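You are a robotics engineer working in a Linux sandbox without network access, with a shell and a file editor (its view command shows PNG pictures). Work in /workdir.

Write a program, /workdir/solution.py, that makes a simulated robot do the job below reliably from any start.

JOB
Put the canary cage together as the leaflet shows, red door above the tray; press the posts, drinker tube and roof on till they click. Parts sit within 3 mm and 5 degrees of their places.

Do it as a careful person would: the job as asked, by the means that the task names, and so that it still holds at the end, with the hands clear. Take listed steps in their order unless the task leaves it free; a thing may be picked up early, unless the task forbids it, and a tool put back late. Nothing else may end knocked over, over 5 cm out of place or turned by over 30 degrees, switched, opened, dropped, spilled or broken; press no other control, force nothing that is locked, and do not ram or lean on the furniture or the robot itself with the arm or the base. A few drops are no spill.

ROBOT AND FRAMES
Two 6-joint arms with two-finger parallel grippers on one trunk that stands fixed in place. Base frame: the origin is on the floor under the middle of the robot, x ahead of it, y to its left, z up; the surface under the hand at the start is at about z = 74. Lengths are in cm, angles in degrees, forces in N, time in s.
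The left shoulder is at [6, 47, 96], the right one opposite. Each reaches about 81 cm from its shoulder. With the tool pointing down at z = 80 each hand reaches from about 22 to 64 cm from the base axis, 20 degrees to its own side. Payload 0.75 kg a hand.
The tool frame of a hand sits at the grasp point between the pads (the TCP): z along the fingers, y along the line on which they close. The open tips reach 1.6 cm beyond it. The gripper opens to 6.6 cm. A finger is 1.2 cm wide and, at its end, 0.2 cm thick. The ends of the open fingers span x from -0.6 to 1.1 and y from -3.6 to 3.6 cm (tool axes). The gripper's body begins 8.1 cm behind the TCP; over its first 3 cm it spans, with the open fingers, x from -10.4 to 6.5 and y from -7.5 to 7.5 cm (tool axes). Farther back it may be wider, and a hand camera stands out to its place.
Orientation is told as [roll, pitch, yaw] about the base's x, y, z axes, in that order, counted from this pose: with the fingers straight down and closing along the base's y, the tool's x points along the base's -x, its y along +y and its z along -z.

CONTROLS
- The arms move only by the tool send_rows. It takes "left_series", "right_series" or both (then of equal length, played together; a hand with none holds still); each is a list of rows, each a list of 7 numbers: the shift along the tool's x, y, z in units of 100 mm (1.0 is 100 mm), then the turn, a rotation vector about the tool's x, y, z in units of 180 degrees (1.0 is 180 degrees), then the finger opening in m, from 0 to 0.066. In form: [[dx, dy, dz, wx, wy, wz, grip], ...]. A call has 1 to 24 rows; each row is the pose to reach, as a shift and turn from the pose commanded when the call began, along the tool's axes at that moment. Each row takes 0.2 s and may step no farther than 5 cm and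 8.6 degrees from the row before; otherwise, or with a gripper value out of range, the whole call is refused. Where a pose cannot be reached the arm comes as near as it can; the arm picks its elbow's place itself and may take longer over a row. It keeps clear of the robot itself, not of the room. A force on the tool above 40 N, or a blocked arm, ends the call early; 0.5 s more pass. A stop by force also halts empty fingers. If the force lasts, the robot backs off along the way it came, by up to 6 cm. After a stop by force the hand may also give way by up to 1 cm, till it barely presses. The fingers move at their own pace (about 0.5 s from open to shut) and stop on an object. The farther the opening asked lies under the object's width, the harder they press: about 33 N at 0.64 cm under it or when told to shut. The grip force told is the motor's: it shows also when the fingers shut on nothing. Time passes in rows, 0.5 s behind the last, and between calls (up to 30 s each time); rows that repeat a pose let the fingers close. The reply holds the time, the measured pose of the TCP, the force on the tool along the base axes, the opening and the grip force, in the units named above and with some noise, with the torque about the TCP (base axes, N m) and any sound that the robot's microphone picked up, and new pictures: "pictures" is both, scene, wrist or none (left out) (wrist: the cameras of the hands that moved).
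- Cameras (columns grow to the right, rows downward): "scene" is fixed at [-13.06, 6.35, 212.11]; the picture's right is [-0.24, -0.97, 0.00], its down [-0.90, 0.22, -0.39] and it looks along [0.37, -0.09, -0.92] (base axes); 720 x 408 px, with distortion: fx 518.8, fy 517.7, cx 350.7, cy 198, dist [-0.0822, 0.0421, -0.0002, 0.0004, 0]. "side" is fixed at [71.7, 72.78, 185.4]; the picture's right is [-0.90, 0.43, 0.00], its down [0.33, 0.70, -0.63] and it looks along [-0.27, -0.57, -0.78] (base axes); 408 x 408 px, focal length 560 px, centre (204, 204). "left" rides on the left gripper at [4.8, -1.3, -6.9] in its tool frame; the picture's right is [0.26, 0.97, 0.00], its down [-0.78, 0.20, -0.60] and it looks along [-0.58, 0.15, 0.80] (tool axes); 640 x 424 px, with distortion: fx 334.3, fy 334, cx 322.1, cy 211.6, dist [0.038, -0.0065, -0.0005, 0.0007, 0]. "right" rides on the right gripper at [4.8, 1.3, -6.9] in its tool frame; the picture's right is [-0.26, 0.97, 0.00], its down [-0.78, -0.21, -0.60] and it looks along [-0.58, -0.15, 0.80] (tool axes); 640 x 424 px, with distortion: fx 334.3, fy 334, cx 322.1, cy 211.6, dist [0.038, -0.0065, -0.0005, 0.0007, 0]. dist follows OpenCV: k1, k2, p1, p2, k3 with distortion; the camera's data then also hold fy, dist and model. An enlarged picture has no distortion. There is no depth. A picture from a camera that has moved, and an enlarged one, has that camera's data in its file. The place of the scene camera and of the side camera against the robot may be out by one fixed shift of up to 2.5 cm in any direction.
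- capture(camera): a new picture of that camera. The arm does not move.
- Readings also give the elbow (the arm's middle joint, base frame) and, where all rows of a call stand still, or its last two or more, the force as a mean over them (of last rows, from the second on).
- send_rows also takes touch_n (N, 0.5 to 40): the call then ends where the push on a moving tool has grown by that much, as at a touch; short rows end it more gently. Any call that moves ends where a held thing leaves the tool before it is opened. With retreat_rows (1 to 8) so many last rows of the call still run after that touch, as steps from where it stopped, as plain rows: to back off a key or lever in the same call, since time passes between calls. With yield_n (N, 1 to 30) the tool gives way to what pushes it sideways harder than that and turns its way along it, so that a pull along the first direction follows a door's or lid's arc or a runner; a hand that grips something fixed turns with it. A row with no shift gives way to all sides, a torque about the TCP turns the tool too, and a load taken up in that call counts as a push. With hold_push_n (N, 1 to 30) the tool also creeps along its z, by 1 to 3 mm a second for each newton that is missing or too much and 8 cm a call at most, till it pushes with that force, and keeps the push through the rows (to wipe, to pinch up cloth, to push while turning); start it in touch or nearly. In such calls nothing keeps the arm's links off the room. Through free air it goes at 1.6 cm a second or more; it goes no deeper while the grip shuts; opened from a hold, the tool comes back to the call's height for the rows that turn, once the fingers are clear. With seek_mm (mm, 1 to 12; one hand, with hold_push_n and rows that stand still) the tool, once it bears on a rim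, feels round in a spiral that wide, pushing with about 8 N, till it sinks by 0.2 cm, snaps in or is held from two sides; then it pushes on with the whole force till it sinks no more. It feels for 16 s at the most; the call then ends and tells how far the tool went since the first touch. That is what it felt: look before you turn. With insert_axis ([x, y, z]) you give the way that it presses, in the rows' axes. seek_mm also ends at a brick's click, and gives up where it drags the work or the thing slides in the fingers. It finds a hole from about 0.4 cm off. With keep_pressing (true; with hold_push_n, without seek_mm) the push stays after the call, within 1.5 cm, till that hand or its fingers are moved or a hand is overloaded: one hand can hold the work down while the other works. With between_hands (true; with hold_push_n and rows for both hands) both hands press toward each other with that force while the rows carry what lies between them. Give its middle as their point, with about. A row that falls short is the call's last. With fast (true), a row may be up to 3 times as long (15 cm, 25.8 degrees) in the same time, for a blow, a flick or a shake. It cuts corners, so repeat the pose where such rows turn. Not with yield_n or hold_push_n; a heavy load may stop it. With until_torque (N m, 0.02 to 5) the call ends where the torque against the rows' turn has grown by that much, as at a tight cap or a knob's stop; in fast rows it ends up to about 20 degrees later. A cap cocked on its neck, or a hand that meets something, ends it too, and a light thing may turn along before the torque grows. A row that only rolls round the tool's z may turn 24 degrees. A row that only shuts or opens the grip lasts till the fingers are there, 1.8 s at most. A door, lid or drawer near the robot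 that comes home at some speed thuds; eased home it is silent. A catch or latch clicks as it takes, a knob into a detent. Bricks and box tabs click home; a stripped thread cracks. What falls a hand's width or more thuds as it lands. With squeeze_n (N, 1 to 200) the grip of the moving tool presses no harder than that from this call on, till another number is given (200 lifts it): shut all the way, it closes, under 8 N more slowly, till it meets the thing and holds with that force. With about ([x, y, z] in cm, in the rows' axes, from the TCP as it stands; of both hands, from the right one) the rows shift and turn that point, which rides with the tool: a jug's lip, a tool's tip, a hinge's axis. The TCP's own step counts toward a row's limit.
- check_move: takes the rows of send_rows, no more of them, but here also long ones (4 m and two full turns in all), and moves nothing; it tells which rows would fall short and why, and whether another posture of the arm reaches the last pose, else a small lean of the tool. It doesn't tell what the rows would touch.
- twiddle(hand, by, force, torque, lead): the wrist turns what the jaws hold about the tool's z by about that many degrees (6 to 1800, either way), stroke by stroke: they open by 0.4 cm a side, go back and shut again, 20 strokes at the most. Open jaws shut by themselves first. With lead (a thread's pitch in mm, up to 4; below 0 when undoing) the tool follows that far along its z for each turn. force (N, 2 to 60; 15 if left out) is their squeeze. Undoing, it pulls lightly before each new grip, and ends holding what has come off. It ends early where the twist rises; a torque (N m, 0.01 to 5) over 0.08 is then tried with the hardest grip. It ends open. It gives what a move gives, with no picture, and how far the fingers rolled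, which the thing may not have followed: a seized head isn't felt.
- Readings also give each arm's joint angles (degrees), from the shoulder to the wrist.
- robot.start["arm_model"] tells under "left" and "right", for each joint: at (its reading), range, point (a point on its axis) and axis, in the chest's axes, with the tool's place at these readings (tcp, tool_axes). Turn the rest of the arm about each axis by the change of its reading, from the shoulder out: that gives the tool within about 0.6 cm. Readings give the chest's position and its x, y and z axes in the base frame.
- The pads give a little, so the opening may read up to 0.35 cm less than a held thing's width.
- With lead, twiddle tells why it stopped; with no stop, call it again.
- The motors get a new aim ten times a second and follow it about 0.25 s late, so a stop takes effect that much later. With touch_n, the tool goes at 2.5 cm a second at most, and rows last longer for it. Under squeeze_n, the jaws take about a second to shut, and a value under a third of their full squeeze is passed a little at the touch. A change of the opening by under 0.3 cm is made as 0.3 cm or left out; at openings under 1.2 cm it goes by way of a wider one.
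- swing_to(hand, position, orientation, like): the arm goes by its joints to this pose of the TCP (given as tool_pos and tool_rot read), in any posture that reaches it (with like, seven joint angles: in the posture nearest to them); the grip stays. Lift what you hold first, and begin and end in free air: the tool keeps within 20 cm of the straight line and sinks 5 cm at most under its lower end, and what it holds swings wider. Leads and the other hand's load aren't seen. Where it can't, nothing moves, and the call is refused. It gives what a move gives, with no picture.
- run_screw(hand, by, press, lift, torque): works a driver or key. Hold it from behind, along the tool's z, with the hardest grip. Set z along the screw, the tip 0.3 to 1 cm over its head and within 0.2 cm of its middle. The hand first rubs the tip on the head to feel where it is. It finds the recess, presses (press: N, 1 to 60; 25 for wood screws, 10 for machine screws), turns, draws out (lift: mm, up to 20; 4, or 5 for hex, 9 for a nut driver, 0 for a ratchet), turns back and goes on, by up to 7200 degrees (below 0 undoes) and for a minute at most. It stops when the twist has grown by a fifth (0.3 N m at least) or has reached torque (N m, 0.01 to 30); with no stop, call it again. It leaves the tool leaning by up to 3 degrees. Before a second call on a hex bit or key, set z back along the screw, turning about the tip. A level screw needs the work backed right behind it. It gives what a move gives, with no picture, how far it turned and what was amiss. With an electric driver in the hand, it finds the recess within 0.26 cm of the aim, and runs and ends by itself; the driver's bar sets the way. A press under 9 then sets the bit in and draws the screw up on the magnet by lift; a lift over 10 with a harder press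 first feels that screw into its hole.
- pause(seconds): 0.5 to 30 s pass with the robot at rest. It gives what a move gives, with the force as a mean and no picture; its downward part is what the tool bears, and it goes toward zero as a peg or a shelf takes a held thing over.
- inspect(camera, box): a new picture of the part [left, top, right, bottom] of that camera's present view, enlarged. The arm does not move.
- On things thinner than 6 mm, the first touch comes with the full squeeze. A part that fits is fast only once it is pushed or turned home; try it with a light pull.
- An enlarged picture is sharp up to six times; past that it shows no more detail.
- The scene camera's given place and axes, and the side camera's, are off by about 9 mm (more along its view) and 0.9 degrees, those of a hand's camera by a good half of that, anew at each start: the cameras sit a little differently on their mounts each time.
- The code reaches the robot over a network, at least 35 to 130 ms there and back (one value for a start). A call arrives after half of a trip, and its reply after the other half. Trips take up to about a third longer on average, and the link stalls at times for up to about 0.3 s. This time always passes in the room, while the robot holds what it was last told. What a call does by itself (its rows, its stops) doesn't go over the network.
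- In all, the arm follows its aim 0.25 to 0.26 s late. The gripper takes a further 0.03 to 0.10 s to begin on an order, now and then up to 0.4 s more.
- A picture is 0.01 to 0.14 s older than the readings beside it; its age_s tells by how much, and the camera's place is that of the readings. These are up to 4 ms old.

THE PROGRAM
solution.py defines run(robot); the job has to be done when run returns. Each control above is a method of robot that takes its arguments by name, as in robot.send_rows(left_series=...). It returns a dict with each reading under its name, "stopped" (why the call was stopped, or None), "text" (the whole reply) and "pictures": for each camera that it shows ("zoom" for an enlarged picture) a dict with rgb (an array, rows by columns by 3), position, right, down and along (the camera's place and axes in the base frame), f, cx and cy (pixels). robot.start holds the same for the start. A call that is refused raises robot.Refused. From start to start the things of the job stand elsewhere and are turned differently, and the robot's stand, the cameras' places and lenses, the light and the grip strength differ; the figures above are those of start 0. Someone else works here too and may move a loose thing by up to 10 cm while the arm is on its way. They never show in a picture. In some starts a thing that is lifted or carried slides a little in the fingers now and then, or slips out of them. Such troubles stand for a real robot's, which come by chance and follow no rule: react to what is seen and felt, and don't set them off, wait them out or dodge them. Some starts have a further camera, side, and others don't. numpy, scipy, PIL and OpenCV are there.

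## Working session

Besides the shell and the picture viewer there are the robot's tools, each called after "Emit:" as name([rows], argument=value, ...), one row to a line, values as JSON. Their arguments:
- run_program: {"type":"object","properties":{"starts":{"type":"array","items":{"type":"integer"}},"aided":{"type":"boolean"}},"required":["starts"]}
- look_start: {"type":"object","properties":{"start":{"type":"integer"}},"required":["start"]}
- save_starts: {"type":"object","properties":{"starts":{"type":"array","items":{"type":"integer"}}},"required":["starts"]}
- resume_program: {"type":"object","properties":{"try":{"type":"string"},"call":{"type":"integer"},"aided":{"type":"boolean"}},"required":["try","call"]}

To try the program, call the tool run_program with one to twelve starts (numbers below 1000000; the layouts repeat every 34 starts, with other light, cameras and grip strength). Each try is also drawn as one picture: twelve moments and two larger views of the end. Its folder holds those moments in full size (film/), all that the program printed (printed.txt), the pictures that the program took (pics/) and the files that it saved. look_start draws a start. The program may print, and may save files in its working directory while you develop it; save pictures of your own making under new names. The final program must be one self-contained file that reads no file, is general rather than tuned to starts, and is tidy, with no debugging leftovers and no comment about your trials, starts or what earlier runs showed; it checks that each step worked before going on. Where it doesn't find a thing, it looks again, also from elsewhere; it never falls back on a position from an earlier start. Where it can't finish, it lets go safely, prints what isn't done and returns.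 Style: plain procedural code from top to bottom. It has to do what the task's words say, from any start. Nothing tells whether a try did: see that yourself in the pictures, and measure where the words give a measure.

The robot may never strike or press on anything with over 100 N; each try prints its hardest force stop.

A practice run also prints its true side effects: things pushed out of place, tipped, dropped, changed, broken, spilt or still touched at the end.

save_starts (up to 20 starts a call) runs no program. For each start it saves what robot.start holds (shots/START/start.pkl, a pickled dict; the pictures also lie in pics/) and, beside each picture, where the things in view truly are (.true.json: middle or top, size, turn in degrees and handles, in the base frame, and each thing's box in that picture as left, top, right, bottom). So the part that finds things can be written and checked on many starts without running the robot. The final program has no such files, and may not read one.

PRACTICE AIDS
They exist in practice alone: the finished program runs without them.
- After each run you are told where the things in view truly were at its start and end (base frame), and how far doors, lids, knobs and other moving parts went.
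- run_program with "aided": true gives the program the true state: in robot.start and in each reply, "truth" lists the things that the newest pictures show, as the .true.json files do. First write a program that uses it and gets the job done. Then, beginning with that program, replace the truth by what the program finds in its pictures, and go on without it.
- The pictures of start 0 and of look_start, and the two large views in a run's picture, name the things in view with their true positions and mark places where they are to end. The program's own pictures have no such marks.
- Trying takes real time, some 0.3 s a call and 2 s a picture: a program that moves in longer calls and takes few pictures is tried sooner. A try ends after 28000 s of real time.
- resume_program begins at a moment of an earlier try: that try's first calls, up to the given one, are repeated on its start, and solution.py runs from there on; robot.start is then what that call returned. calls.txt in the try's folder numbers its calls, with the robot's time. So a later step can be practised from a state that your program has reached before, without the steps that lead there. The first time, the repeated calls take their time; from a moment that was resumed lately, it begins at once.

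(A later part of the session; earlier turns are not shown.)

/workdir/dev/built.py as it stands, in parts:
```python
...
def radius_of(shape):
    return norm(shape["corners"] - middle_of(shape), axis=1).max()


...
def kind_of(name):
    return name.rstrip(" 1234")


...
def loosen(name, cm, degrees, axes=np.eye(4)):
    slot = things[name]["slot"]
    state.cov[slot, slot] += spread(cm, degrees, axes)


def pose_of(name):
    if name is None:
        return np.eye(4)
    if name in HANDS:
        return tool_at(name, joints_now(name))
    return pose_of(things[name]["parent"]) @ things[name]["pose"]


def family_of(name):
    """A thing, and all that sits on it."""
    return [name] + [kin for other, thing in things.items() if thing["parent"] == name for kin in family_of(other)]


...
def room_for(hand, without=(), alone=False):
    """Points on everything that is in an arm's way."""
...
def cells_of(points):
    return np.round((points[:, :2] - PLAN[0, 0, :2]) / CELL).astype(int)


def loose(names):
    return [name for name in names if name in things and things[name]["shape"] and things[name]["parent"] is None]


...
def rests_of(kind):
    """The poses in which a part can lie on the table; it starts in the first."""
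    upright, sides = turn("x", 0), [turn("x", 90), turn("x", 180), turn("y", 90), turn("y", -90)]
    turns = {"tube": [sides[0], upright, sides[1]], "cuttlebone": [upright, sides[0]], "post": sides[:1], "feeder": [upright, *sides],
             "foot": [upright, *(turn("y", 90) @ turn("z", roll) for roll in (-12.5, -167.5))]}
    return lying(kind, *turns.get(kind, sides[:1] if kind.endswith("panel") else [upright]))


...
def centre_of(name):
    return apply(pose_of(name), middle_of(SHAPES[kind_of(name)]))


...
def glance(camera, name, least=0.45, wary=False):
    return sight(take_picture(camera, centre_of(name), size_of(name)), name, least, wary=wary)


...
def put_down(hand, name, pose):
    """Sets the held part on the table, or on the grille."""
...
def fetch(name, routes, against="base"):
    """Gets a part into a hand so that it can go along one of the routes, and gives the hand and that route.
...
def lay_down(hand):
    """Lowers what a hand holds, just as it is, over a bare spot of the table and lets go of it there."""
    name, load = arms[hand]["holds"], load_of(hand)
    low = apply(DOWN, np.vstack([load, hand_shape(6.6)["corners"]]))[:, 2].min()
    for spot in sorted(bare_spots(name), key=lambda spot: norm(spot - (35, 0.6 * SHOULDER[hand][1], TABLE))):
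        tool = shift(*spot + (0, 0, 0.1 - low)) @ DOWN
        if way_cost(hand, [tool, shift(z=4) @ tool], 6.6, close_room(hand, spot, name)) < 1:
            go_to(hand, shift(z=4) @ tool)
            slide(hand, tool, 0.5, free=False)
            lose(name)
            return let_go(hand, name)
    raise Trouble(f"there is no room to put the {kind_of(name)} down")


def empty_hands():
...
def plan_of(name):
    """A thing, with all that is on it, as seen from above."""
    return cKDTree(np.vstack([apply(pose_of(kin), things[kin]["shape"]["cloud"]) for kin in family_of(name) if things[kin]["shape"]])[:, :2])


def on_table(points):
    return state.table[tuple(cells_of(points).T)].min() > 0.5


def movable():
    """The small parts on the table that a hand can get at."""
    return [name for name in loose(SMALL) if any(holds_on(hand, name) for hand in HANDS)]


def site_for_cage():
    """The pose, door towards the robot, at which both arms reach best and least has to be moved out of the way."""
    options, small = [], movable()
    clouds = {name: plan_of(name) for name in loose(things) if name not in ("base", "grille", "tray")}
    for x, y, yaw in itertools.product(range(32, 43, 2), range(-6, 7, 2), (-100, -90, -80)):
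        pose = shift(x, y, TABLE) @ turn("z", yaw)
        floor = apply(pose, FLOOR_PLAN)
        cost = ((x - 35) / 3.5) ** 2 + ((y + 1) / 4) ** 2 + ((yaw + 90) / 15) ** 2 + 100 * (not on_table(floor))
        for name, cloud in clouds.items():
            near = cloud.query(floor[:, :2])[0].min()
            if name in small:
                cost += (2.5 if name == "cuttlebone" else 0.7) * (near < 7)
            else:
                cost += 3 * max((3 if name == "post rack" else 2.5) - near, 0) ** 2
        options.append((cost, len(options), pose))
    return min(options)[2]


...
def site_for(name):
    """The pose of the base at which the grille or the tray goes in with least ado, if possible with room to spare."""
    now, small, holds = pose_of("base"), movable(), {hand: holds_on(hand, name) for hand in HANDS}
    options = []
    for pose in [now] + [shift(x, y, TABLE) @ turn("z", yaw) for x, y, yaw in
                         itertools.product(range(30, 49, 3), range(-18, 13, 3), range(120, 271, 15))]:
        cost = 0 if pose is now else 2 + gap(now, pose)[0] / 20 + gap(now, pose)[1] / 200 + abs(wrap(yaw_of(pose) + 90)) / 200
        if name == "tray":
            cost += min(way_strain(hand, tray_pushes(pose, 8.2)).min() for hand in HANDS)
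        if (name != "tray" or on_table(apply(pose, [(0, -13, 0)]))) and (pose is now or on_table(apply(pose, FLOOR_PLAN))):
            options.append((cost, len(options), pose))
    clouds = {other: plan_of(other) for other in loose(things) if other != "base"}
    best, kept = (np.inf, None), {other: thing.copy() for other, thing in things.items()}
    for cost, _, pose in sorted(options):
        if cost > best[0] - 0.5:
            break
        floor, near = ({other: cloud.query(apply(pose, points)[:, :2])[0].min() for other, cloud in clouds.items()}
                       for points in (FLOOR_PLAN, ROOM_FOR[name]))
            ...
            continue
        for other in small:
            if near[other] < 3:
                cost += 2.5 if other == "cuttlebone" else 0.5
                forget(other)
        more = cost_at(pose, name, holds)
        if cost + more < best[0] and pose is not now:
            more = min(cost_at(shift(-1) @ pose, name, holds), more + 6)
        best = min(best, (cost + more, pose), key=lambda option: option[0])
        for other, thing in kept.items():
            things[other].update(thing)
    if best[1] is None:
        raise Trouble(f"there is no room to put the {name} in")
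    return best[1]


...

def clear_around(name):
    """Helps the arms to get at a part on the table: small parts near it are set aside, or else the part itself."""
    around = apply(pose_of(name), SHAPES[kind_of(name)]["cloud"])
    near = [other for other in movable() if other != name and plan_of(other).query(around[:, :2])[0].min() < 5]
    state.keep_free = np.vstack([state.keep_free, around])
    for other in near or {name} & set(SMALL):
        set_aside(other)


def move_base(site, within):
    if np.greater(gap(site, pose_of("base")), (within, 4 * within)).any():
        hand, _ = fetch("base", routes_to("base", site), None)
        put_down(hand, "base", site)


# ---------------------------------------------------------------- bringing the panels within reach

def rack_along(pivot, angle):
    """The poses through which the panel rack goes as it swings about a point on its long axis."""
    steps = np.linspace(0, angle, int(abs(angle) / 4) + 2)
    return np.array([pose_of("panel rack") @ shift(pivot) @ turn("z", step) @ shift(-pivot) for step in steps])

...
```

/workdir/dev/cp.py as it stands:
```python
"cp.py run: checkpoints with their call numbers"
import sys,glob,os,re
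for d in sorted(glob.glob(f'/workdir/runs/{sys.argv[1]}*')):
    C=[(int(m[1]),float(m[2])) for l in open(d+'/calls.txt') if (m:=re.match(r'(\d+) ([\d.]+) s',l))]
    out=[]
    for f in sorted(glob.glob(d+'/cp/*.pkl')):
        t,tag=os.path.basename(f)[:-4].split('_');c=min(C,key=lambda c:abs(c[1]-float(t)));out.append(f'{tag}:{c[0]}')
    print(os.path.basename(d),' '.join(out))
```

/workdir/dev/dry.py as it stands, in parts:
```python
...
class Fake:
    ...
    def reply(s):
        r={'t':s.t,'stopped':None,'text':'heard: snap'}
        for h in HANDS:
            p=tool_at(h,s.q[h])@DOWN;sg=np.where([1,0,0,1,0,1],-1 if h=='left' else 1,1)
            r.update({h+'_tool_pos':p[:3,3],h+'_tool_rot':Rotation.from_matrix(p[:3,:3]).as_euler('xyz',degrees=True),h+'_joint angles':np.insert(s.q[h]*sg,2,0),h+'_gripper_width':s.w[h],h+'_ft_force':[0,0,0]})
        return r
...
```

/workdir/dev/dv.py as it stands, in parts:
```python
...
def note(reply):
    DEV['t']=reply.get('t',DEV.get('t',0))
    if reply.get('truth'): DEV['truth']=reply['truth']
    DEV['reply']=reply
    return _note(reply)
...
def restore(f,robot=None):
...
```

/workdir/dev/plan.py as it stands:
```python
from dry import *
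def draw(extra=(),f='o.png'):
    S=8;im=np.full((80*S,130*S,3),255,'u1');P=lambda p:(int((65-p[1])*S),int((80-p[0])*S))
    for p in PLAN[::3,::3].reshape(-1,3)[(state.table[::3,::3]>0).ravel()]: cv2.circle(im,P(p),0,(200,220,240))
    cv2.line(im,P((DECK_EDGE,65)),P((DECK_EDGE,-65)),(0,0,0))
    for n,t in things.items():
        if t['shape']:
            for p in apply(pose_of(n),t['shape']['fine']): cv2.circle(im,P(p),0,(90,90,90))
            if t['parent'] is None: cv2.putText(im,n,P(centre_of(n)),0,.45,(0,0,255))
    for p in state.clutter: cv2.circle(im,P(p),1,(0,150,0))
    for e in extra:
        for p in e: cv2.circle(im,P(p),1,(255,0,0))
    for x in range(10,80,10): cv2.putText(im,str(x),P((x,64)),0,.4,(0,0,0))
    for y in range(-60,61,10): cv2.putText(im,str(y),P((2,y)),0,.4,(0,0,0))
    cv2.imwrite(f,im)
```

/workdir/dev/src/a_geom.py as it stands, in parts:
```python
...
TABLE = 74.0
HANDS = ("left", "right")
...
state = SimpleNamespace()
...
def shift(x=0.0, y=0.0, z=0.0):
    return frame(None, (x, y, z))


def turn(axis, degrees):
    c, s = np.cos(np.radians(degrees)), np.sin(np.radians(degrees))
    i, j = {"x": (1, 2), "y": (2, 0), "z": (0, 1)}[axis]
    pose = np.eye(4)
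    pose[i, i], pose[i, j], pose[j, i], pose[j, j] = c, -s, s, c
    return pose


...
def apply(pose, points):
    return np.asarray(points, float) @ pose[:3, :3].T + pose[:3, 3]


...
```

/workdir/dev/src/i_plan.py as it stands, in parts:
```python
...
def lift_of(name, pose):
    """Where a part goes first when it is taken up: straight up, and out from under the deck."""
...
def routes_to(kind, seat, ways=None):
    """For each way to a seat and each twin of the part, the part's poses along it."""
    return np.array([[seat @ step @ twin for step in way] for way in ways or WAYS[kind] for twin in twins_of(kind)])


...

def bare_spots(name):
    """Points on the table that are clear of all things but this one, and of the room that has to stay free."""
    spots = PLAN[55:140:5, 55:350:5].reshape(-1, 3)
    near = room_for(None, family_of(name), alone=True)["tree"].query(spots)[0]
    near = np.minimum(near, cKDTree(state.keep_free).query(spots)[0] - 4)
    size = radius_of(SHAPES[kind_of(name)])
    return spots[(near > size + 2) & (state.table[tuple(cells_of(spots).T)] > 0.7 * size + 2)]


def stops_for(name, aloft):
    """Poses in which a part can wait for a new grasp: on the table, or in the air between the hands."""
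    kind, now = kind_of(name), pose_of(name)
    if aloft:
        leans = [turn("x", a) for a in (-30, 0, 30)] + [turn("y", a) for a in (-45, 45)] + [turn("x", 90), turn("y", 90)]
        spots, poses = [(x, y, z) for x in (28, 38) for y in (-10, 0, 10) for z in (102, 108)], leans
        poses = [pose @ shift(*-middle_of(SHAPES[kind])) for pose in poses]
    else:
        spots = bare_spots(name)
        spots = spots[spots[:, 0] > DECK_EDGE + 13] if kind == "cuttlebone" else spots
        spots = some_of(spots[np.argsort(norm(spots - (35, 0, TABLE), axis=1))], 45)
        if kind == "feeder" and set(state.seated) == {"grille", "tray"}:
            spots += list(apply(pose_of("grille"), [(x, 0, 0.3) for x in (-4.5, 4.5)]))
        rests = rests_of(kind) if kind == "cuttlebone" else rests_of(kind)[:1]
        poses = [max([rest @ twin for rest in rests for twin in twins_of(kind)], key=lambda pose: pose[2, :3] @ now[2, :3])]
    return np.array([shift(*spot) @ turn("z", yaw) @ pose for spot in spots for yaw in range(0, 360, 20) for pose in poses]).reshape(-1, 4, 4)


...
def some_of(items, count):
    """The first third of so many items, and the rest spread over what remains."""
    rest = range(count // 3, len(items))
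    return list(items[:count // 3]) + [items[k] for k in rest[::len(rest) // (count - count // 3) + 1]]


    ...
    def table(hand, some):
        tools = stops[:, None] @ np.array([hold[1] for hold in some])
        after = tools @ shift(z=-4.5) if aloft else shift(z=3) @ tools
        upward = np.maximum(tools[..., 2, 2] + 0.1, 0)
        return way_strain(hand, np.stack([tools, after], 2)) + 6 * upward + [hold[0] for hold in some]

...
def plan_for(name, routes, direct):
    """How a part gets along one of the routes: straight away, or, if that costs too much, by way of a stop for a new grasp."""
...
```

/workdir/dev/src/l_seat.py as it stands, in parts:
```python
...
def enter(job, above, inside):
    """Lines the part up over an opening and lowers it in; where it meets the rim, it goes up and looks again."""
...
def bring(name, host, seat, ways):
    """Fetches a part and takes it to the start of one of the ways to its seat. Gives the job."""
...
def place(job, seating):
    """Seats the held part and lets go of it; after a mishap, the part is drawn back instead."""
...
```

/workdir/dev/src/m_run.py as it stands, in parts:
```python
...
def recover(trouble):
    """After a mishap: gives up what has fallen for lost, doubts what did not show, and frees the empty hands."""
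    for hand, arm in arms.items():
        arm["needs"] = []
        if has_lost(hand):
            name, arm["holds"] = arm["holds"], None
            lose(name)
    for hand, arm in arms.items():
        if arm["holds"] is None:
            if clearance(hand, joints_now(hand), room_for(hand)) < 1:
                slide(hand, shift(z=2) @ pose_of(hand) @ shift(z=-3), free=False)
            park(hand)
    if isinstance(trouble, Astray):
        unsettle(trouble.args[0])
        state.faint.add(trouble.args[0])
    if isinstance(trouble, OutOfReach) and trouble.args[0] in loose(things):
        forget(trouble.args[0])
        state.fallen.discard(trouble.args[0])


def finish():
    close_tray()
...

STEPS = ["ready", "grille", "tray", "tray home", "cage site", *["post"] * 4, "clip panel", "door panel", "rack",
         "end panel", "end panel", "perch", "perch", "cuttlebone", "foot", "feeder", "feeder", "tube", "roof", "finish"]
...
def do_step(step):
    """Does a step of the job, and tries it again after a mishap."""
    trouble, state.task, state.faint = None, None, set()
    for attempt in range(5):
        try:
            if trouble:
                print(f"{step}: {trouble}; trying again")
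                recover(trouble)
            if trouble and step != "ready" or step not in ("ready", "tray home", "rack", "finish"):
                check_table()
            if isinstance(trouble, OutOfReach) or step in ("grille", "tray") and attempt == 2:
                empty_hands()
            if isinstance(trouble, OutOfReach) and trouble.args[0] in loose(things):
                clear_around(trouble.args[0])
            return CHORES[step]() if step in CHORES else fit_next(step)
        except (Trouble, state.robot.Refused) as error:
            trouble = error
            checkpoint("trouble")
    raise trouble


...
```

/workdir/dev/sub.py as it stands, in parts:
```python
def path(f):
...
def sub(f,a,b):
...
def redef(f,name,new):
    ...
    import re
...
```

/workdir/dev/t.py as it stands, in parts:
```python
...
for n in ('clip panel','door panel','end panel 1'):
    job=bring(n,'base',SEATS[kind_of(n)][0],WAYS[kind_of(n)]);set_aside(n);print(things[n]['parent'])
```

View /workdir/dev/o.png

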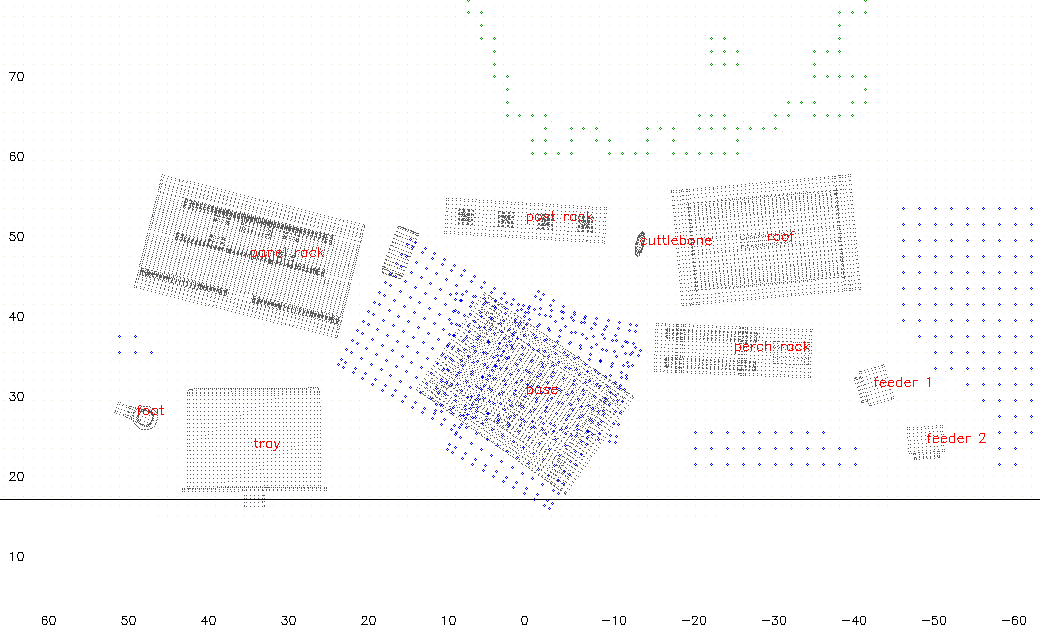

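```bash
cd /workdir/dev; echo '{}' > drops.json; cp -r src src_bak_0525; cat sub.py; cat dry.py | head -60; cat src/g_look.py
```

```text
def path(f):
    if f.startswith('/'): return f
    return '/workdir/dev/'+f if f[1]!='_' else '/workdir/dev/src/'+f.replace('.py','')+'.py'
def sub(f,a,b):
    f=path(f);s=open(f).read(); assert a in s,(f,a[:60]); open(f,'w').write(s.replace(a,b,1))
def redef(f,name,new):
    "replaces a top-level function"
    import re
    f=path(f);s=open(f).read();m=re.search(r'^def '+name+r'\(.*?(?=\n\n\n|\Z)',s,re.S|re.M);assert m,name
    s=s[:m.start()]+new.strip('\n')+s[m.end():];open(f,'w').write(s.rstrip('\n')+'\n')
"kinematic dry run of the whole job with a perfect robot and no pictures"
import dv,traceback
from dv import *
class Fake:
    class Refused(Exception): pass
    def __init__(s): s.t=0;s.q={h:arms[h]['read'].copy() for h in HANDS};s.w={h:6.6 for h in HANDS};s.next=0
    def reply(s):
        r={'t':s.t,'stopped':None,'text':'heard: snap'}
        for h in HANDS:
            p=tool_at(h,s.q[h])@DOWN;sg=np.where([1,0,0,1,0,1],-1 if h=='left' else 1,1)
            r.update({h+'_tool_pos':p[:3,3],h+'_tool_rot':Rotation.from_matrix(p[:3,:3]).as_euler('xyz',degrees=True),h+'_joint angles':np.insert(s.q[h]*sg,2,0),h+'_gripper_width':s.w[h],h+'_ft_force':[0,0,0]})
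        return r
    def swing_to(s,**k): return s.reply()
def follow(hand,path,free=True,press=None,hold=0,**o):
    r=state.robot;r.q[hand]=path[-1]-arms[hand]['offset'];arms[hand]['flex']*=0;r.t+=.2*len(path)+.8;r.w[hand]=arms[hand]['span'] if arms[hand]['holds'] else arms[hand]['grip'];note(r.reply());return True
def set_grip(hand,width,rows=3,**o):
    r=state.robot;r.w[hand]=sys._getframe(1).f_locals['width'] if width==0 else width;arms[hand]['grip']=width;r.t+=1.5;note(r.reply())
def measure(names,*a,**k): return {n:[True] for n in names}
dv.find_again=None
dv.check_table=lambda:None;dv.follow=follow;dv.set_grip=set_grip;dv.measure=measure;dv.sight=lambda *a,**k:True;dv.take_picture=lambda *a,**k:None;dv.checkpoint=lambda t:None
def distance_to(name,points): return plan_of(name).query(points[:,:2])[0].min()
def truth_of(s):
    tr=[]
    for cam in('scene','side','left','right'):
        f=f'/workdir/shots/{s}/pics/000_{cam}.true.json'
        if os.path.exists(f):
            t2=json.load(open(f));t2=t2 if isinstance(t2,list) else t2['things']
            tr+=[t for t in t2 if not any(t['name']==u['name'] and norm(np.subtract(t['centre'],u['centre']))<.5 for u in tr)]
    return tr
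def load(s):
    F=sorted(glob.glob(f'/workdir/runs/02[6-9]_start{s}/cp/*_s1.pkl')+glob.glob(f'/workdir/runs/0[3-9]?_start{s}/cp/*_s1.pkl'))
    if F:
        restore(F[-1]);state.robot=Fake();note(state.robot.reply())
        top=(state.table>0).astype('u1');cells=np.vstack([np.argwhere(top),*(cells_of(apply(pose_of(n),things[n]['shape']['corners'])) for n in loose(things))])
        state.table=cv2.distanceTransform(cv2.fillConvexPoly(top,cv2.convexHull(cells[:,::-1].astype('i4')),1),cv2.DIST_L2,5)*CELL
        return
    st=pickle.load(open(f'/workdir/shots/{s}/start.pkl','rb'));begin(SimpleNamespace(start=st));pic={**prepare(st['pictures']['scene']),'camera':'scene camera'}
    seen={n:search([pic],n) for n in('roof','tube')};map_table([pic]);TB=state.table,state.clutter
    restore(glob.glob('/workdir/runs/017_start0/cp/*')[0]);tr=truth_of(s);by=lambda n:[t for t in tr if t['name']==n];cov=spread(.1,.5)
    rng=np.random.default_rng(s)
    for h in HANDS: arms[h]['offset']=rng.normal(size=6)*[1,.5,.5,2,2,2]
    def put(n,t): put_thing(n,None,shift(*t['centre'])@turn('z',t['yaw'])@shift(*-middle_of(SHAPES[kind_of(n)])),cov)
    for n,k in(('base','cage base'),('tray','dirt tray'),('grille','floor grille'),('cuttlebone','cuttlebone'),('foot','drinker foot')): put(n,by(k)[0])
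    for i,t in enumerate(by('seed feeder')): put(f'feeder {i+1}',t)
    d=by('door panel')[0];put_thing('panel rack',None,shift(*d['centre'][:2],74)@turn('z',d['yaw'])@shift(0,-.7,0),cov)
    p=by('perch');put_thing('perch rack',None,shift(*np.mean([t['centre'][:2] for t in p],0),74)@turn('z',p[0]['yaw']),cov)
    p=by('corner post');a,b=np.array(p[0]['centre']),np.array(p[1]['centre']);u=(b-a)/norm(b-a)
    put_thing('post rack',None,shift(*(a+7.5*u)[:2],74)@turn('z',np.degrees(np.arctan2(u[1],u[0]))-90),cov)
    for r in RACKED:
        for n,pl in RACKED[r].items(): put_thing(n,r,pl,cov)
    F=glob.glob(f'/workdir/runs/*_start{s}/cp/*_s1.pkl');known={}
    if F: D=pickle.load(open(F[0],'rb'));known={n:D['things'][n]['pose'] for n in('roof','tube')}
    for n,lo,hi in(('roof',(50,-45),(58,-30)),('tube',(by('floor grille')[0]['centre'][0]-4,-15),(by('floor grille')[0]['centre'][0]+4,12))):
        if n in known: put_thing(n,None,known[n],cov);continue
        best=[];cand=[P for P in seen[n] if P[0,3]<66 and abs(P[1,3])<65][:2]
        for k in range(150):
            things[n]['pose']=P=cand[k] if k<len(cand) else shift(*rng.uniform(lo,hi),74)@turn('z',rng.uniform(0,360) if n=='tube' else rng.normal(-90,8))@rests_of(n)[0]
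            pts=apply(P,SHAPES[n]['cloud']);dd=min(distance_to(o,pts) for o in loose(things) if o!=n);best.append((min(dd,3.5)+9*(k<len(cand) and dd>1),-len(best),P))
            if dd>3.5 or best[-1][0]>9: break
        things[n]['pose']=max(best)[2]


# ---------------------------------------------------------------- looking

SURE = 1000
FLIPS = {"base": turn("z", 180), "tube": shift(z=6.12) @ turn("x", 180), "feeder": shift(y=-0.8) @ turn("z", 180)}


def bodies_from(eye, without=()):
    """Everything that can hide something, with its pose in the axes of a camera at eye."""
    bodies = [(thing["shape"], pose_of(name)) for name, thing in things.items() if thing["shape"] and name not in without]
    bodies += [(DECK_SHAPE, np.eye(4)), *arm_bodies("left"), *arm_bodies("right")]
    back = inv(eye)
    return [(shape, back @ pose) for shape, pose in bodies]


def zoom_box(camera, eye, focus, radius):
    """The part of a camera's view that shows a ball round focus, and about the lens of its enlarged picture."""
    lens, spot = state.lens[camera], apply(inv(eye), focus)
    middle = project(lens, spot)
    if spot[2] < 3 or (middle < 0).any() or (middle > lens["size"]).any():
        return None, None
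    zoom = np.clip(lens["size"][1] * spot[2] / (2 * radius * lens["f"][1]), 1, 6)
    half = lens["size"] / zoom / 2
    corner = np.clip(middle, half, lens["size"] - half) - half
    return np.r_[corner, corner + 2 * half], {**lens, "f": lens["f"] * zoom, "c": (lens["c"] - corner) * zoom}


def take_picture(camera, focus=None, radius=None):
    part = None if focus is None else zoom_box(camera, pose_of(camera + " camera"), focus, radius)[0]
    if part is None or part[2] - part[0] > 0.9 * state.lens[camera]["size"][0]:
        reply = note(state.robot.capture(camera=camera))
    else:
        reply = note(state.robot.inspect(camera=camera, box=np.round(part).astype(int).tolist()))
    return {**prepare(next(iter(reply["pictures"].values()))), "camera": camera + " camera"}


def best_fit(pic, shape, told, cov, others):
    """The best of several fits near a told pose: (pose, information, share of the edges found)."""
    _, slope = slopes(pic, told, {"point": shape["corners"], "normal": np.full((len(shape["corners"]), 2), 0.7)})
    reach = np.sqrt(np.median(np.sum(slope @ cov * slope, 1)))
    fits = [refine(pic, shape, told, told, cov, others, (int(np.clip(2.5 * reach, 6, 16)), 6, 4))]
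    if reach > 2.5:
        for _, start in scatter_search(pic, shape, told, cov, others):
            if gap(start, fits[0][0])[0] > 0.03:
                fits.append(refine(pic, shape, start, told, cov, others))
    offs = [untwist(inv(told) @ fit[0]) for fit in fits]
    return fits[np.argmax([fit[2] - 0.004 * off @ inv(cov) @ off for fit, off in zip(fits, offs)])]


def bias_of(shape, pose):
    """Covariance of the error that all edges of a thing share in one picture, mostly in its distance."""
    middle = apply(pose, middle_of(shape))
    ray = np.r_[middle @ pose[:3, :3], 0, 0, 0] * 0.02 / min(radius_of(shape), 9)
    return np.outer(ray, ray) + spread(0.015, 0.9 / radius_of(shape), shift(*middle_of(shape)))


def slack_of(name):
    """The thing whose pose is at fault when this one isn't quite where it was thought, and how it may have moved."""
    parent = things[name]["parent"]
    if parent in HANDS:
        return name, spread((0.4, 0.08, 0.4), (1.5, 9, 1.5), inv(things[name]["pose"]))
    if name in RACKED.get(parent, ()):
        return slack_of(parent)
    if parent is not None:
        return name, spread((0.05, 0.8, 0.05), 0.2) if name == "tray" else spread(0.25, 15 / radius_of(things[name]["shape"]))
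    return name, spread((0.7, 0.7, 0.02), (0.1, 0.1, 50 / radius_of(things[name]["shape"])), frame(pose_of(name)[:3, :3].T))


def unsettle(name):
    culprit, slack = slack_of(name)
    state.cov[things[culprit]["slot"], things[culprit]["slot"]] += slack
    loosen(name, 0.15, 1.5)


def sight(pic, name, least=0.45, start=None, wary=False):
    """Fits a thing in a picture, from a start if one is given, and learns from that if enough of its edges were found.

    Gives whether they were, or None if too little of the thing is in view. After a poor or a surprising fit, or when
    wary, it tries whether the thing has moved."""
    eye, pose, shape = pose_of(pic["camera"]), pose_of(name), things[name]["shape"]
    told, others = inv(eye) @ pose, bodies_from(eye, [name])
    least = min(least, 0.27) if name in state.faint else least
    if start is None and len(edge_marks(pic, shape, told, others)["own"]) < 20:
        return None
    slope = adjoint(inv(pose)) @ (slope_of(name) - slope_of(pic["camera"]))
    cov, bias = slope @ state.cov @ slope.T, bias_of(shape, told)
    if start is None:
        found, info, share, _ = best_fit(pic, shape, told, cov + bias, others)
    else:
        found, info, share, _ = refine(pic, shape, inv(eye) @ start, told, cov + bias, others)
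    change = untwist(inv(told) @ found)
    surprise = change @ np.linalg.solve(cov + bias, change)
    if start is None and (share < 0.5 or surprise > 20 or wary):
        culprit, slack = slack_of(name)
        carry = slope[:, things[culprit]["slot"]]
        wider = cov + carry @ slack @ carry.T
        again = best_fit(pic, shape, told, wider + bias, others)
        log(f"  wider {name}: share {share:.2f} -> {again[2]:.2f} d2 {surprise:.0f}")
        if again[2] > max(min(least + 0.15, 0.52), share + (0.12 if surprise < 20 else -0.01)):
            (found, info, share, _), cov, change = again, wider, untwist(inv(told) @ again[0])
            state.cov[things[culprit]["slot"], things[culprit]["slot"]] += slack
    log(f"  sight {pic['camera']} {name}: share {share:.2f} d2 {change @ inv(cov + bias) @ change:.1f}", change * [1, 1, 1, 57, 57, 57])
    show(pic, name, shape, found, others, share)
    if share < least:
        return False
    learn(slope, cov @ np.linalg.solve(cov + bias, change), np.linalg.solve(np.eye(6) + info @ bias, info))
    if kind_of(name) in FLIPS and things[name]["votes"] < SURE:
        weigh_sides(pic, name, found, others)
    return True


def weigh_sides(pic, name, found, others):
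    """Counts what a picture says for and against the way round that a thing is thought to be, and turns it if need be."""
    thing, flip = things[name], FLIPS[kind_of(name)]
    fits = [refine(pic, thing["shape"], pose, pose, spread(0.04, 0.5), others, (4,)) for pose in (found, found @ flip)]
    kept, flipped = ((share - 0.45) * length for _, _, share, length in fits)
    thing["votes"] += kept - flipped
    log("   votes", name, "%.0f" % thing["votes"])
    if thing["votes"] < 0:
        slot, carry = thing["slot"], adjoint(inv(flip))
        state.cov[slot] = carry @ state.cov[slot]
        state.cov[:, slot] = state.cov[:, slot] @ carry.T
        thing.update(pose=thing["pose"] @ flip, votes=-thing["votes"])


def doubt(name, against, spots, axes, cov):
    """Standard error (cm), along some axes, of where a thing lies against another, at the worst of some spots."""
    slope = slope_of(name) - slope_of(against)
    rows = np.array([axes @ (slope[:3] - skew(point) @ slope[3:]) for point in spots])
    return np.sqrt(np.sum(rows @ cov * rows, (1, 2)).max())


def cov_after(camera, names, focus, radius, q=None):
    """The filter's covariance as it would be after a look by a camera, whose arm may stand at other angles."""
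    cov, kept = state.cov.copy(), None
    if q is not None:
        arm = arms[camera]
        kept, arm["read"] = arm["read"], q - arm["offset"] - arm["flex"]
        cov[arm["flex slot"]], cov[:, arm["flex slot"]] = 0, 0
        cov[arm["flex slot"], arm["flex slot"]] = np.diag(FLEX ** 2)
    eye = pose_of(camera + " camera")
    lens = zoom_box(camera, eye, focus, radius)[1]
    for name in names if lens else ():
        pose = pose_of(name)
        marks = edge_marks(lens, things[name]["shape"], inv(eye) @ pose, bodies_from(eye, [name]), most=90)
        if len(marks["own"]) >= 20:
            flow = slopes(lens, inv(eye) @ pose, marks)[1]
            clear = np.where(marks["same"].all(1), 0.3, 0.8) * min(1.0, len(flow) / 60)
            slope = adjoint(inv(pose)) @ (slope_of(name) - slope_of(camera + " camera"))
            info = (flow.T * mark_weights(lens, inv(eye) @ pose, marks) * clear) @ flow
            info = np.linalg.solve(np.eye(6) + info @ bias_of(things[name]["shape"], inv(eye) @ pose), info)
            cov -= gain_of(slope, info, cov) @ (slope @ cov)
    if kept is not None:
        arms[camera]["read"] = kept
    return cov


def effort(a, b):
    """About how many seconds an arm takes between two sets of joint angles."""
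    return np.abs(a - b) @ [0.03, 0.025, 0.02, 0.012, 0.015, 0.012]


def viewpoints(hand, focus, radius, room, heights=(12, 28, 45, 62, 82), count=26):
    """Joint angles from which the hand's camera sees a ball round focus over its fingers, from different sides."""
    mount = things[hand + " camera"]["pose"]
    ray = mount[:3, :3] @ [0, -0.26, 0.966]
    aside = np.cross(ray, [0, 1, 0]) / norm(np.cross(ray, [0, 1, 0]))
    back = inv(frame(np.c_[aside, np.cross(ray, aside), ray], mount[:3, 3]))
    now, found = joints_now(hand), []
    for height in heights:
        for bearing in np.arange(0, 360, 22.5 if height < 70 else 90):
            line = shift(*focus) @ turn("z", bearing) @ turn("y", 90 + height)
            options = [(joints_for(hand, line @ shift(z=-max(15, 2.6 * radius) - far) @ turn("z", roll) @ back), far)
                       for far in (2, 8, 16) for roll in (0, 90, 180, 270)]
            options = sorted([(effort(now, q) + 0.15 * far, k, q) for k, (q, far) in enumerate(options) if q is not None])
            clear = next(((cost, q) for cost, _, q in options[:6] if clearance(hand, q, room, load=load_of(hand)) > 3), None)
            found += [clear] if clear else []
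    found.sort(key=lambda option: option[0])
    return [found[int(k)] for k in np.linspace(0, len(found) - 1, min(count, len(found)))]


def measure(names, against, spots, radius, tolerance, movers=(), axes=np.eye(3), most=4):
    """Looks at things round some spots till the first is known well enough against a hand or another thing.

    Each look is the one that tells most for its time; the hands named as movers may go to look. Gives, for each
    thing, what the looks found: True where it was seen, False where it should have shown and didn't."""
    focus, used, seen = np.mean(spots, 0), [], {name: [] for name in names}
    names = list(seen)
    for _ in range(most):
        now = doubt(names[0], against, spots, axes, state.cov)
        if now < tolerance:
            break
        options = [(0, camera, None) for camera in ("scene", *HANDS)]
        for hand in movers:
            options += [(1 + cost, hand, q) for cost, q in viewpoints(hand, focus, radius, room_for(hand))]
        rated = []
        for cost, camera, q in options:
            place = (pose_of(camera + " camera") if q is None else tool_at(camera, q) @ things[camera + " camera"]["pose"])[:3, 3]
            if all(camera != before or norm(place - there) > 8 for before, there in used):
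                after = doubt(names[0], against, spots, axes, cov_after(camera, names, focus, radius, q))
                gain = np.log(now / max(after, 0.8 * tolerance))
                rated.append((gain / (4 + cost), gain, len(rated), camera, q, place))
        for _, gain, _, camera, q, place in sorted(rated, reverse=True)[:4]:
            path = [] if q is None else find_path(camera, q, room_for(camera))
            if path is not None:
                break
        else:
            break
        if gain < 0.04:
            break
        if path:
            run_path(camera, path)
        used.append((camera, place))
        pic = take_picture(camera, focus, radius)
        for name in names[::-1]:
            seen[name].append(sight(pic, name))
    log("measure", names[0], "doubt %.3f" % doubt(names[0], against, spots, axes, state.cov), seen)
    return seen
```

```bash
cd /workdir/dev; cat > e.py <<'E'
from sub import *
redef('k_sites','clear_around','''
def clear_around(name):
    """Helps the arms to get at a part on the table: small parts near it are set aside, or else the part itself."""
    around = apply(pose_of(name), SHAPES[kind_of(name)]["cloud"])
    near = [other for other in movable() if other != name and plan_of(other).query(around[:, :2])[0].min() < 5]
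    state.keep_free = np.vstack([state.keep_free, around])
    for other in near or {name} & set(SMALL):
        try:
            set_aside(other)
        except OutOfReach:
            empty_hands()


def bring_over(name, hand):
    """Puts a part down on an arm's own side, with its front towards that arm."""
    spots, rest = bare_spots(name), rests_of(kind_of(name))[0]
    spots = spots[np.argsort(norm(spots - (30, 0.65 * SHOULDER[hand][1], TABLE), axis=1))[:5]]
    poses = [shift(*spot) @ turn("z", np.degrees(np.arctan2(*(spot - SHOULDER[hand])[1::-1])) - 90) @ rest for spot in spots]
    hand, route = fetch(name, np.array([[lift_of(name, pose), pose] for pose in poses]), None)
    put_down(hand, name, route[-1])
''')
import re
f=path('m_run');s=open(f).read();s=re.sub(r'def bring_over.*?\n\n\n','',s,flags=re.S,count=1);open(f,'w').write(s)
redef('l_seat','set_aside','''
def put_in_rack(name):
    job = bring(name, *HOMES[name], WAYS["post"])
    place(job, lambda job: enter(job, shift(z=2.7), shift()))
    loosen(name, 0, (5, 0, 0), shift(z=-2 * (name == "cuttlebone")))
    glance(job.hand, name)


def set_aside(name):
    """Puts a part out of the way: into a rack if it doesn't stand well on the table, and else where there is room."""
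    if name in HOMES:
        with suppress(OutOfReach):
            return put_in_rack(name)
    elif name in SMALL:
        with suppress(OutOfReach):
            return fetch(name, None)
        return bring_over(name, max(HANDS, key=lambda hand: norm(centre_of(name) - SHOULDER[hand])))
    return fetch(name, None)
''')
sub('m_run','''            if isinstance(trouble, OutOfReach) or step in ("grille", "tray") and attempt == 2:
                empty_hands()
            if isinstance(trouble, OutOfReach) and trouble.args[0] in loose(things):
                clear_around(trouble.args[0])
''','''            if isinstance(trouble, OutOfReach) and trouble.args[0] in loose(things):
                empty_hands()
                clear_around(trouble.args[0])
            elif isinstance(trouble, OutOfReach) or step in ("grille", "tray") and attempt == 2:
                empty_hands()
''')
E
python e.py; head -30 src/a_geom.py
```

```text
import itertools
from functools import lru_cache
from types import SimpleNamespace

import cv2
import numpy as np
from numpy.linalg import inv, norm
from scipy.spatial import ConvexHull, cKDTree
from scipy.spatial.transform import Rotation

cv2.setNumThreads(1)

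TABLE = 74.0
HANDS = ("left", "right")
OTHER = {"left": "right", "right": "left"}

state = SimpleNamespace()
arms = {}
things = {}


class Trouble(Exception):
    """A step could not be done this way."""


class OutOfReach(Trouble):
    """A part, which is named, can't be brought to its place as things stand."""

    def __str__(self):
        return f"the arms can't bring the {kind_of(self.args[0])} to its place"
```

```bash
cd /workdir/dev; sed -i 's/^from functools import lru_cache/from contextlib import suppress\nfrom functools import lru_cache/' src/a_geom.py; cat > t2.py <<'E'
import dry
from plan import *
restore('../runs/038_start149/cp/00177.4_trouble.pkl'); state.robot=Fake(); note(state.robot.reply())
t=time.time();set_aside('tube');print(pose_of('tube'),time.time()-t)
do_step('tray');do_step('tray home')
E
python t2.py | grep -v "settle\|lead"; python cp.py 038_start149
```

```text
   0.0 plan tube {'cost': inf}
   0.0 plan tube {'cost': inf}
038_start149 s1:36 heldgrille:49 s2:62 trouble:88 trouble:97 trouble:103 trouble:113 trouble:123Traceback (most recent call last):
  File "/workdir/dev/t2.py", line 4, in <module>
    t=time.time();set_aside('tube');print(pose_of('tube'),time.time()-t)
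                  ~~~~~~~~~^^^^^^^^
  File "/workdir/dev/src/l_seat.py", line 332, in set_aside
    return bring_over(name, max(HANDS, key=lambda hand: norm(centre_of(name) - SHOULDER[hand])))
  File "/workdir/dev/src/k_sites.py", line 145, in bring_over
    hand, route = fetch(name, np.array([[lift_of(name, pose), pose] for pose in poses]), None)
                  ~~~~~^^^^^^^^^^^^^^^^^^^^^^^^^^^^^^^^^^^^^^^^^^^^^^^^^^^^^^^^^^^^^^^^^^^^^^^
  File "/workdir/dev/src/j_hands.py", line 147, in fetch
    raise OutOfReach(name)
dv.OutOfReach: the arms can't bring the tube to its place
```

```bash
cd /workdir/dev; cat > e.py <<'E'
from sub import *
redef('i_plan','bare_spots','''
def bare_spots(name):
    """Points on the table that are clear of all things but this one, and of the room that has to stay free.

    On a crowded side of the table, a narrower margin has to do."""
    spots, size = PLAN[55:140:5, 55:350:5].reshape(-1, 3), radius_of(SHAPES[kind_of(name)])
    spots = spots[state.table[tuple(cells_of(spots).T)] > 0.7 * size + 2]
    near, free = (tree.query(spots)[0] - size for tree in (room_for(None, family_of(name), alone=True)["tree"], cKDTree(state.keep_free)))
    bare = (near > 2) & (free > 6)
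    for side in (spots[:, 1] > 0, spots[:, 1] < 0):
        if (bare & side).sum() < 8:
            bare |= side & (near > 1) & (free > 3.5)
    return spots[bare]


def nearest(spots, x, y):
    return spots[np.argsort(norm(spots[:, :2] - (x, y), axis=1))]
''')
sub('i_plan','''        spots = some_of(spots[np.argsort(norm(spots - (35, 0, TABLE), axis=1))], 45)
''','''        spots = [*some_of(nearest(spots, 35, 0), 40), *nearest(spots, 35, 45)[:10:2], *nearest(spots, 35, -45)[:10:2]]
''')
sub('k_sites','''    spots, rest = bare_spots(name), rests_of(kind_of(name))[0]
    spots = spots[np.argsort(norm(spots - (30, 0.65 * SHOULDER[hand][1], TABLE), axis=1))[:5]]
''','''    spots, rest = nearest(bare_spots(name), 30, 0.65 * SHOULDER[hand][1])[:5], rests_of(kind_of(name))[0]
''')
sub('j_hands','''    for spot in sorted(bare_spots(name), key=lambda spot: norm(spot - (35, 0.6 * SHOULDER[hand][1], TABLE))):''','''    for spot in nearest(bare_spots(name), 35, 0.6 * SHOULDER[hand][1]):''')
E
python e.py; python t2.py | grep -v "settle\|lead"
```

```text
   0.0 plan tube {'cost': np.float64(4.7896652271958615), 'hand': 'left', 'hold': 0.0, 'stop': array([43. , 50.5, 75.4]), 'new hold': 0.6}
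[[ 0.17  0.   -0.98 43.01]
 [-0.98  0.   -0.17 50.53]
 [ 0.    1.    0.   75.39]
 [ 0.    0.    0.    1.  ]] 2.467456102371216
  11.1 site cost tray 6.399120048600576
  11.1 site tray [30. -3. 74.] 150.0 moved (np.float64(2.519997687906547), np.float64(95.00029446390916)) cage site [34. -2. 74.]
  11.1 plan base {'cost': inf}
tray: the arms can't bring the base to its place; trying again
  18.5 site cost tray 6.0847499271291525
  18.5 site tray [30. -3. 74.] 150.0 moved (np.float64(2.519997687906547), np.float64(95.00029446390916)) cage site [34. -2. 74.]
  18.5 plan base {'cost': inf}
tray: the arms can't bring the base to its place; trying again
  18.5 site cost tray 6.0847499271291525
  18.5 site tray [30. -3. 74.] 150.0 moved (np.float64(2.519997687906547), np.float64(95.00029446390916)) cage site [34. -2. 74.]
  18.5 plan base {'cost': inf}
tray: the arms can't bring the base to its place; trying again
  18.5 site cost tray 6.0847499271291525
  18.5 site tray [30. -3. 74.] 150.0 moved (np.float64(2.519997687906547), np.float64(95.00029446390916)) cage site [34. -2. 74.]
  18.5 plan base {'cost': inf}
tray: the arms can't bring the base to its place; trying again
  18.5 site cost tray 6.0847499271291525
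  18.5 site tray [30. -3. 74.] 150.0 moved (np.float64(2.519997687906547), np.float64(95.00029446390916)) cage site [34. -2. 74.]
  18.5 plan base {'cost': inf}Traceback (most recent call last):
  File "/workdir/dev/t2.py", line 5, in <module>
    do_step('tray');do_step('tray home')
    ~~~~~~~^^^^^^^^
  File "/workdir/dev/src/m_run.py", line 140, in do_step
    raise trouble
  File "/workdir/dev/src/m_run.py", line 136, in do_step
    return CHORES[step]() if step in CHORES else fit_next(step)
                                                 ~~~~~~~~^^^^^^
  File "/workdir/dev/src/m_run.py", line 64, in fit_next
    stand_for(name)
    ~~~~~~~~~^^^^^^
  File "/workdir/dev/src/m_run.py", line 27, in stand_for
    move_base(site, 0.7)
    ~~~~~~~~~^^^^^^^^^^^
  File "/workdir/dev/src/k_sites.py", line 150, in move_base
    hand, _ = fetch("base", routes_to("base", site), None)
              ~~~~~^^^^^^^^^^^^^^^^^^^^^^^^^^^^^^^^^^^^^^^
  File "/workdir/dev/src/j_hands.py", line 147, in fetch
    raise OutOfReach(name)
dv.OutOfReach: the arms can't bring the base to its place
```

```bash
cd /workdir/dev; cat > e.py <<'E'
from sub import *
sub('k_sites','''        best = min(best, (cost + more, pose), key=lambda option: option[0])
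''','''        things["base"]["pose"] = now
        if cost + more < best[0] and (pose is now or plan_for("base", routes_to("base", pose), 30.0)["cost"] < np.inf):
            best = cost + more, pose
''')
sub('k_sites','''    return state.table[tuple(cells_of(points).T)].min() > 0.5
''','''    return state.table[tuple(cells_of(points).T)].min() > 0.5


def can_stand(pose):
    """Whether the base can be set down at a pose: on the table, and clear of the robot's deck."""
    floor = apply(pose, FLOOR_PLAN)
    return on_table(floor) and floor[:, 0].min() > DECK_EDGE + 0.6
''')
sub('k_sites','(pose is now or on_table(apply(pose, FLOOR_PLAN)))','(pose is now or can_stand(pose))')
sub('k_sites','100 * (not on_table(floor))','100 * (not can_stand(pose))')
E
python e.py; time python t2.py | grep -v "settle\|lead"; tail -30 dry.py
```

```text
   0.0 plan tube {'cost': np.float64(4.7896652271958615), 'hand': 'left', 'hold': 0.0, 'stop': array([43. , 50.5, 75.4]), 'new hold': 0.6}
[[ 0.17  0.   -0.98 43.01]
 [-0.98  0.   -0.17 50.53]
 [ 0.    1.    0.   75.39]
 [ 0.    0.    0.    1.  ]] 3.301666498184204
  11.1 site cost tray 6.498675679223789
  11.1 site tray [33. -6. 74.] 165.0 moved (np.float64(5.7860815575271705), np.float64(110.00029346672335)) cage site [34. -2. 74.]
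  11.1 plan base {'cost': np.float64(0.35), 'hand': 'right', 'hold': 0.3, 'route': np.int64(0)}
  19.2 grip right base width 2.20 of 2.20 off [ 0. -0.  0. -0.  0.  0.]
  20.6 plan base {'cost': np.float64(0.0), 'hand': 'right', 'hold': 0.0, 'route': np.int64(0)}
  31.5 plan tray {'cost': np.float64(2.883748570414279), 'hand': 'left', 'hold': 2.9, 'route': np.int64(0)}
  43.0 grip left tray width 0.30 of 0.30 off [-0. -0. -0.  0. -0. -0.]
  44.6 plan tray {'cost': np.float64(0.0), 'hand': 'left', 'hold': 0.0, 'route': np.int64(0)}
  68.3 tray out 8.2 ERR [-15.15  20.44   0.34] tilt 0
  68.3 tray out 8.2 ERR [-15.15  20.44   0.34] tilt 0
  82.7 pushed tray [-0.  0.  0.] [0. 0. 0.]
  85.7 tray out 0.0 ERR [-15.15  28.64   0.34] tilt 0
    for i,t in enumerate(by('seed feeder')): put(f'feeder {i+1}',t)
    d=by('door panel')[0];put_thing('panel rack',None,shift(*d['centre'][:2],74)@turn('z',d['yaw'])@shift(0,-.7,0),cov)
    p=by('perch');put_thing('perch rack',None,shift(*np.mean([t['centre'][:2] for t in p],0),74)@turn('z',p[0]['yaw']),cov)
    p=by('corner post');a,b=np.array(p[0]['centre']),np.array(p[1]['centre']);u=(b-a)/norm(b-a)
    put_thing('post rack',None,shift(*(a+7.5*u)[:2],74)@turn('z',np.degrees(np.arctan2(u[1],u[0]))-90),cov)
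    for r in RACKED:
        for n,pl in RACKED[r].items(): put_thing(n,r,pl,cov)
    F=glob.glob(f'/workdir/runs/*_start{s}/cp/*_s1.pkl');known={}
    if F: D=pickle.load(open(F[0],'rb'));known={n:D['things'][n]['pose'] for n in('roof','tube')}
    for n,lo,hi in(('roof',(50,-45),(58,-30)),('tube',(by('floor grille')[0]['centre'][0]-4,-15),(by('floor grille')[0]['centre'][0]+4,12))):
        if n in known: put_thing(n,None,known[n],cov);continue
        best=[];cand=[P for P in seen[n] if P[0,3]<66 and abs(P[1,3])<65][:2]
        for k in range(150):
            things[n]['pose']=P=cand[k] if k<len(cand) else shift(*rng.uniform(lo,hi),74)@turn('z',rng.uniform(0,360) if n=='tube' else rng.normal(-90,8))@rests_of(n)[0]
            pts=apply(P,SHAPES[n]['cloud']);dd=min(distance_to(o,pts) for o in loose(things) if o!=n);best.append((min(dd,3.5)+9*(k<len(cand) and dd>1),-len(best),P))
            if dd>3.5 or best[-1][0]>9: break
        things[n]['pose']=max(best)[2]
    top=(TB[0]>0).astype('u1');cells=np.vstack([np.argwhere(top),*(cells_of(apply(pose_of(n),things[n]['shape']['corners'])) for n in loose(things))])
    state.table=cv2.distanceTransform(cv2.fillConvexPoly(top,cv2.convexHull(cells[:,::-1].astype('i4')),1),cv2.DIST_L2,5)*CELL;state.clutter=np.zeros((0,3))
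    state.robot=Fake();note(state.robot.reply());state.site=site_for_cage();state.keep_free=apply(state.site,FLOOR_PLAN);state.done=1
if __name__=='__main__':
    out=sys.stdout;os.makedirs('dry',exist_ok=True)
    for s in map(int,sys.argv[1].split(',')):
        sys.stdout=open(f'dry/{s}.txt','w',buffering=1);t0=time.process_time();load(s);fails=[]
        for k in range(1,int(sys.argv[2]) if len(sys.argv)>2 else len(STEPS)):
            log('STEP',k,STEPS[k],'cpu %.0f'%(time.process_time()-t0));dump(f'dry/{s}_{k}.pkl')
            try: do_step(STEPS[k])
            except Exception as e: dump(f'dry/{s}_f.pkl');traceback.print_exc(file=sys.stdout);fails.append(f'{k} {STEPS[k]}: {e}');break
        txt=open(f'dry/{s}.txt').read()
        print(s,'cpu %.0f t %.0f'%(time.process_time()-t0,state.robot.t),'grips',txt.count(' grip '),fails,file=out,flush=True)
real	0m20.794s
user	0m28.886s
sys	0m0.152s
```

```bash
cd /workdir/dev; cp stub.py ../solution.py; cat ../solution.py; (nohup nice -n 15 python dry.py $(seq -s, 0 33) 6 > dry_all.txt 2>&1 &)
```

```text
import sys
sys.path.insert(0, '/workdir/dev')
from dv import *
def run(robot):
    dev_run(robot, 99)
```

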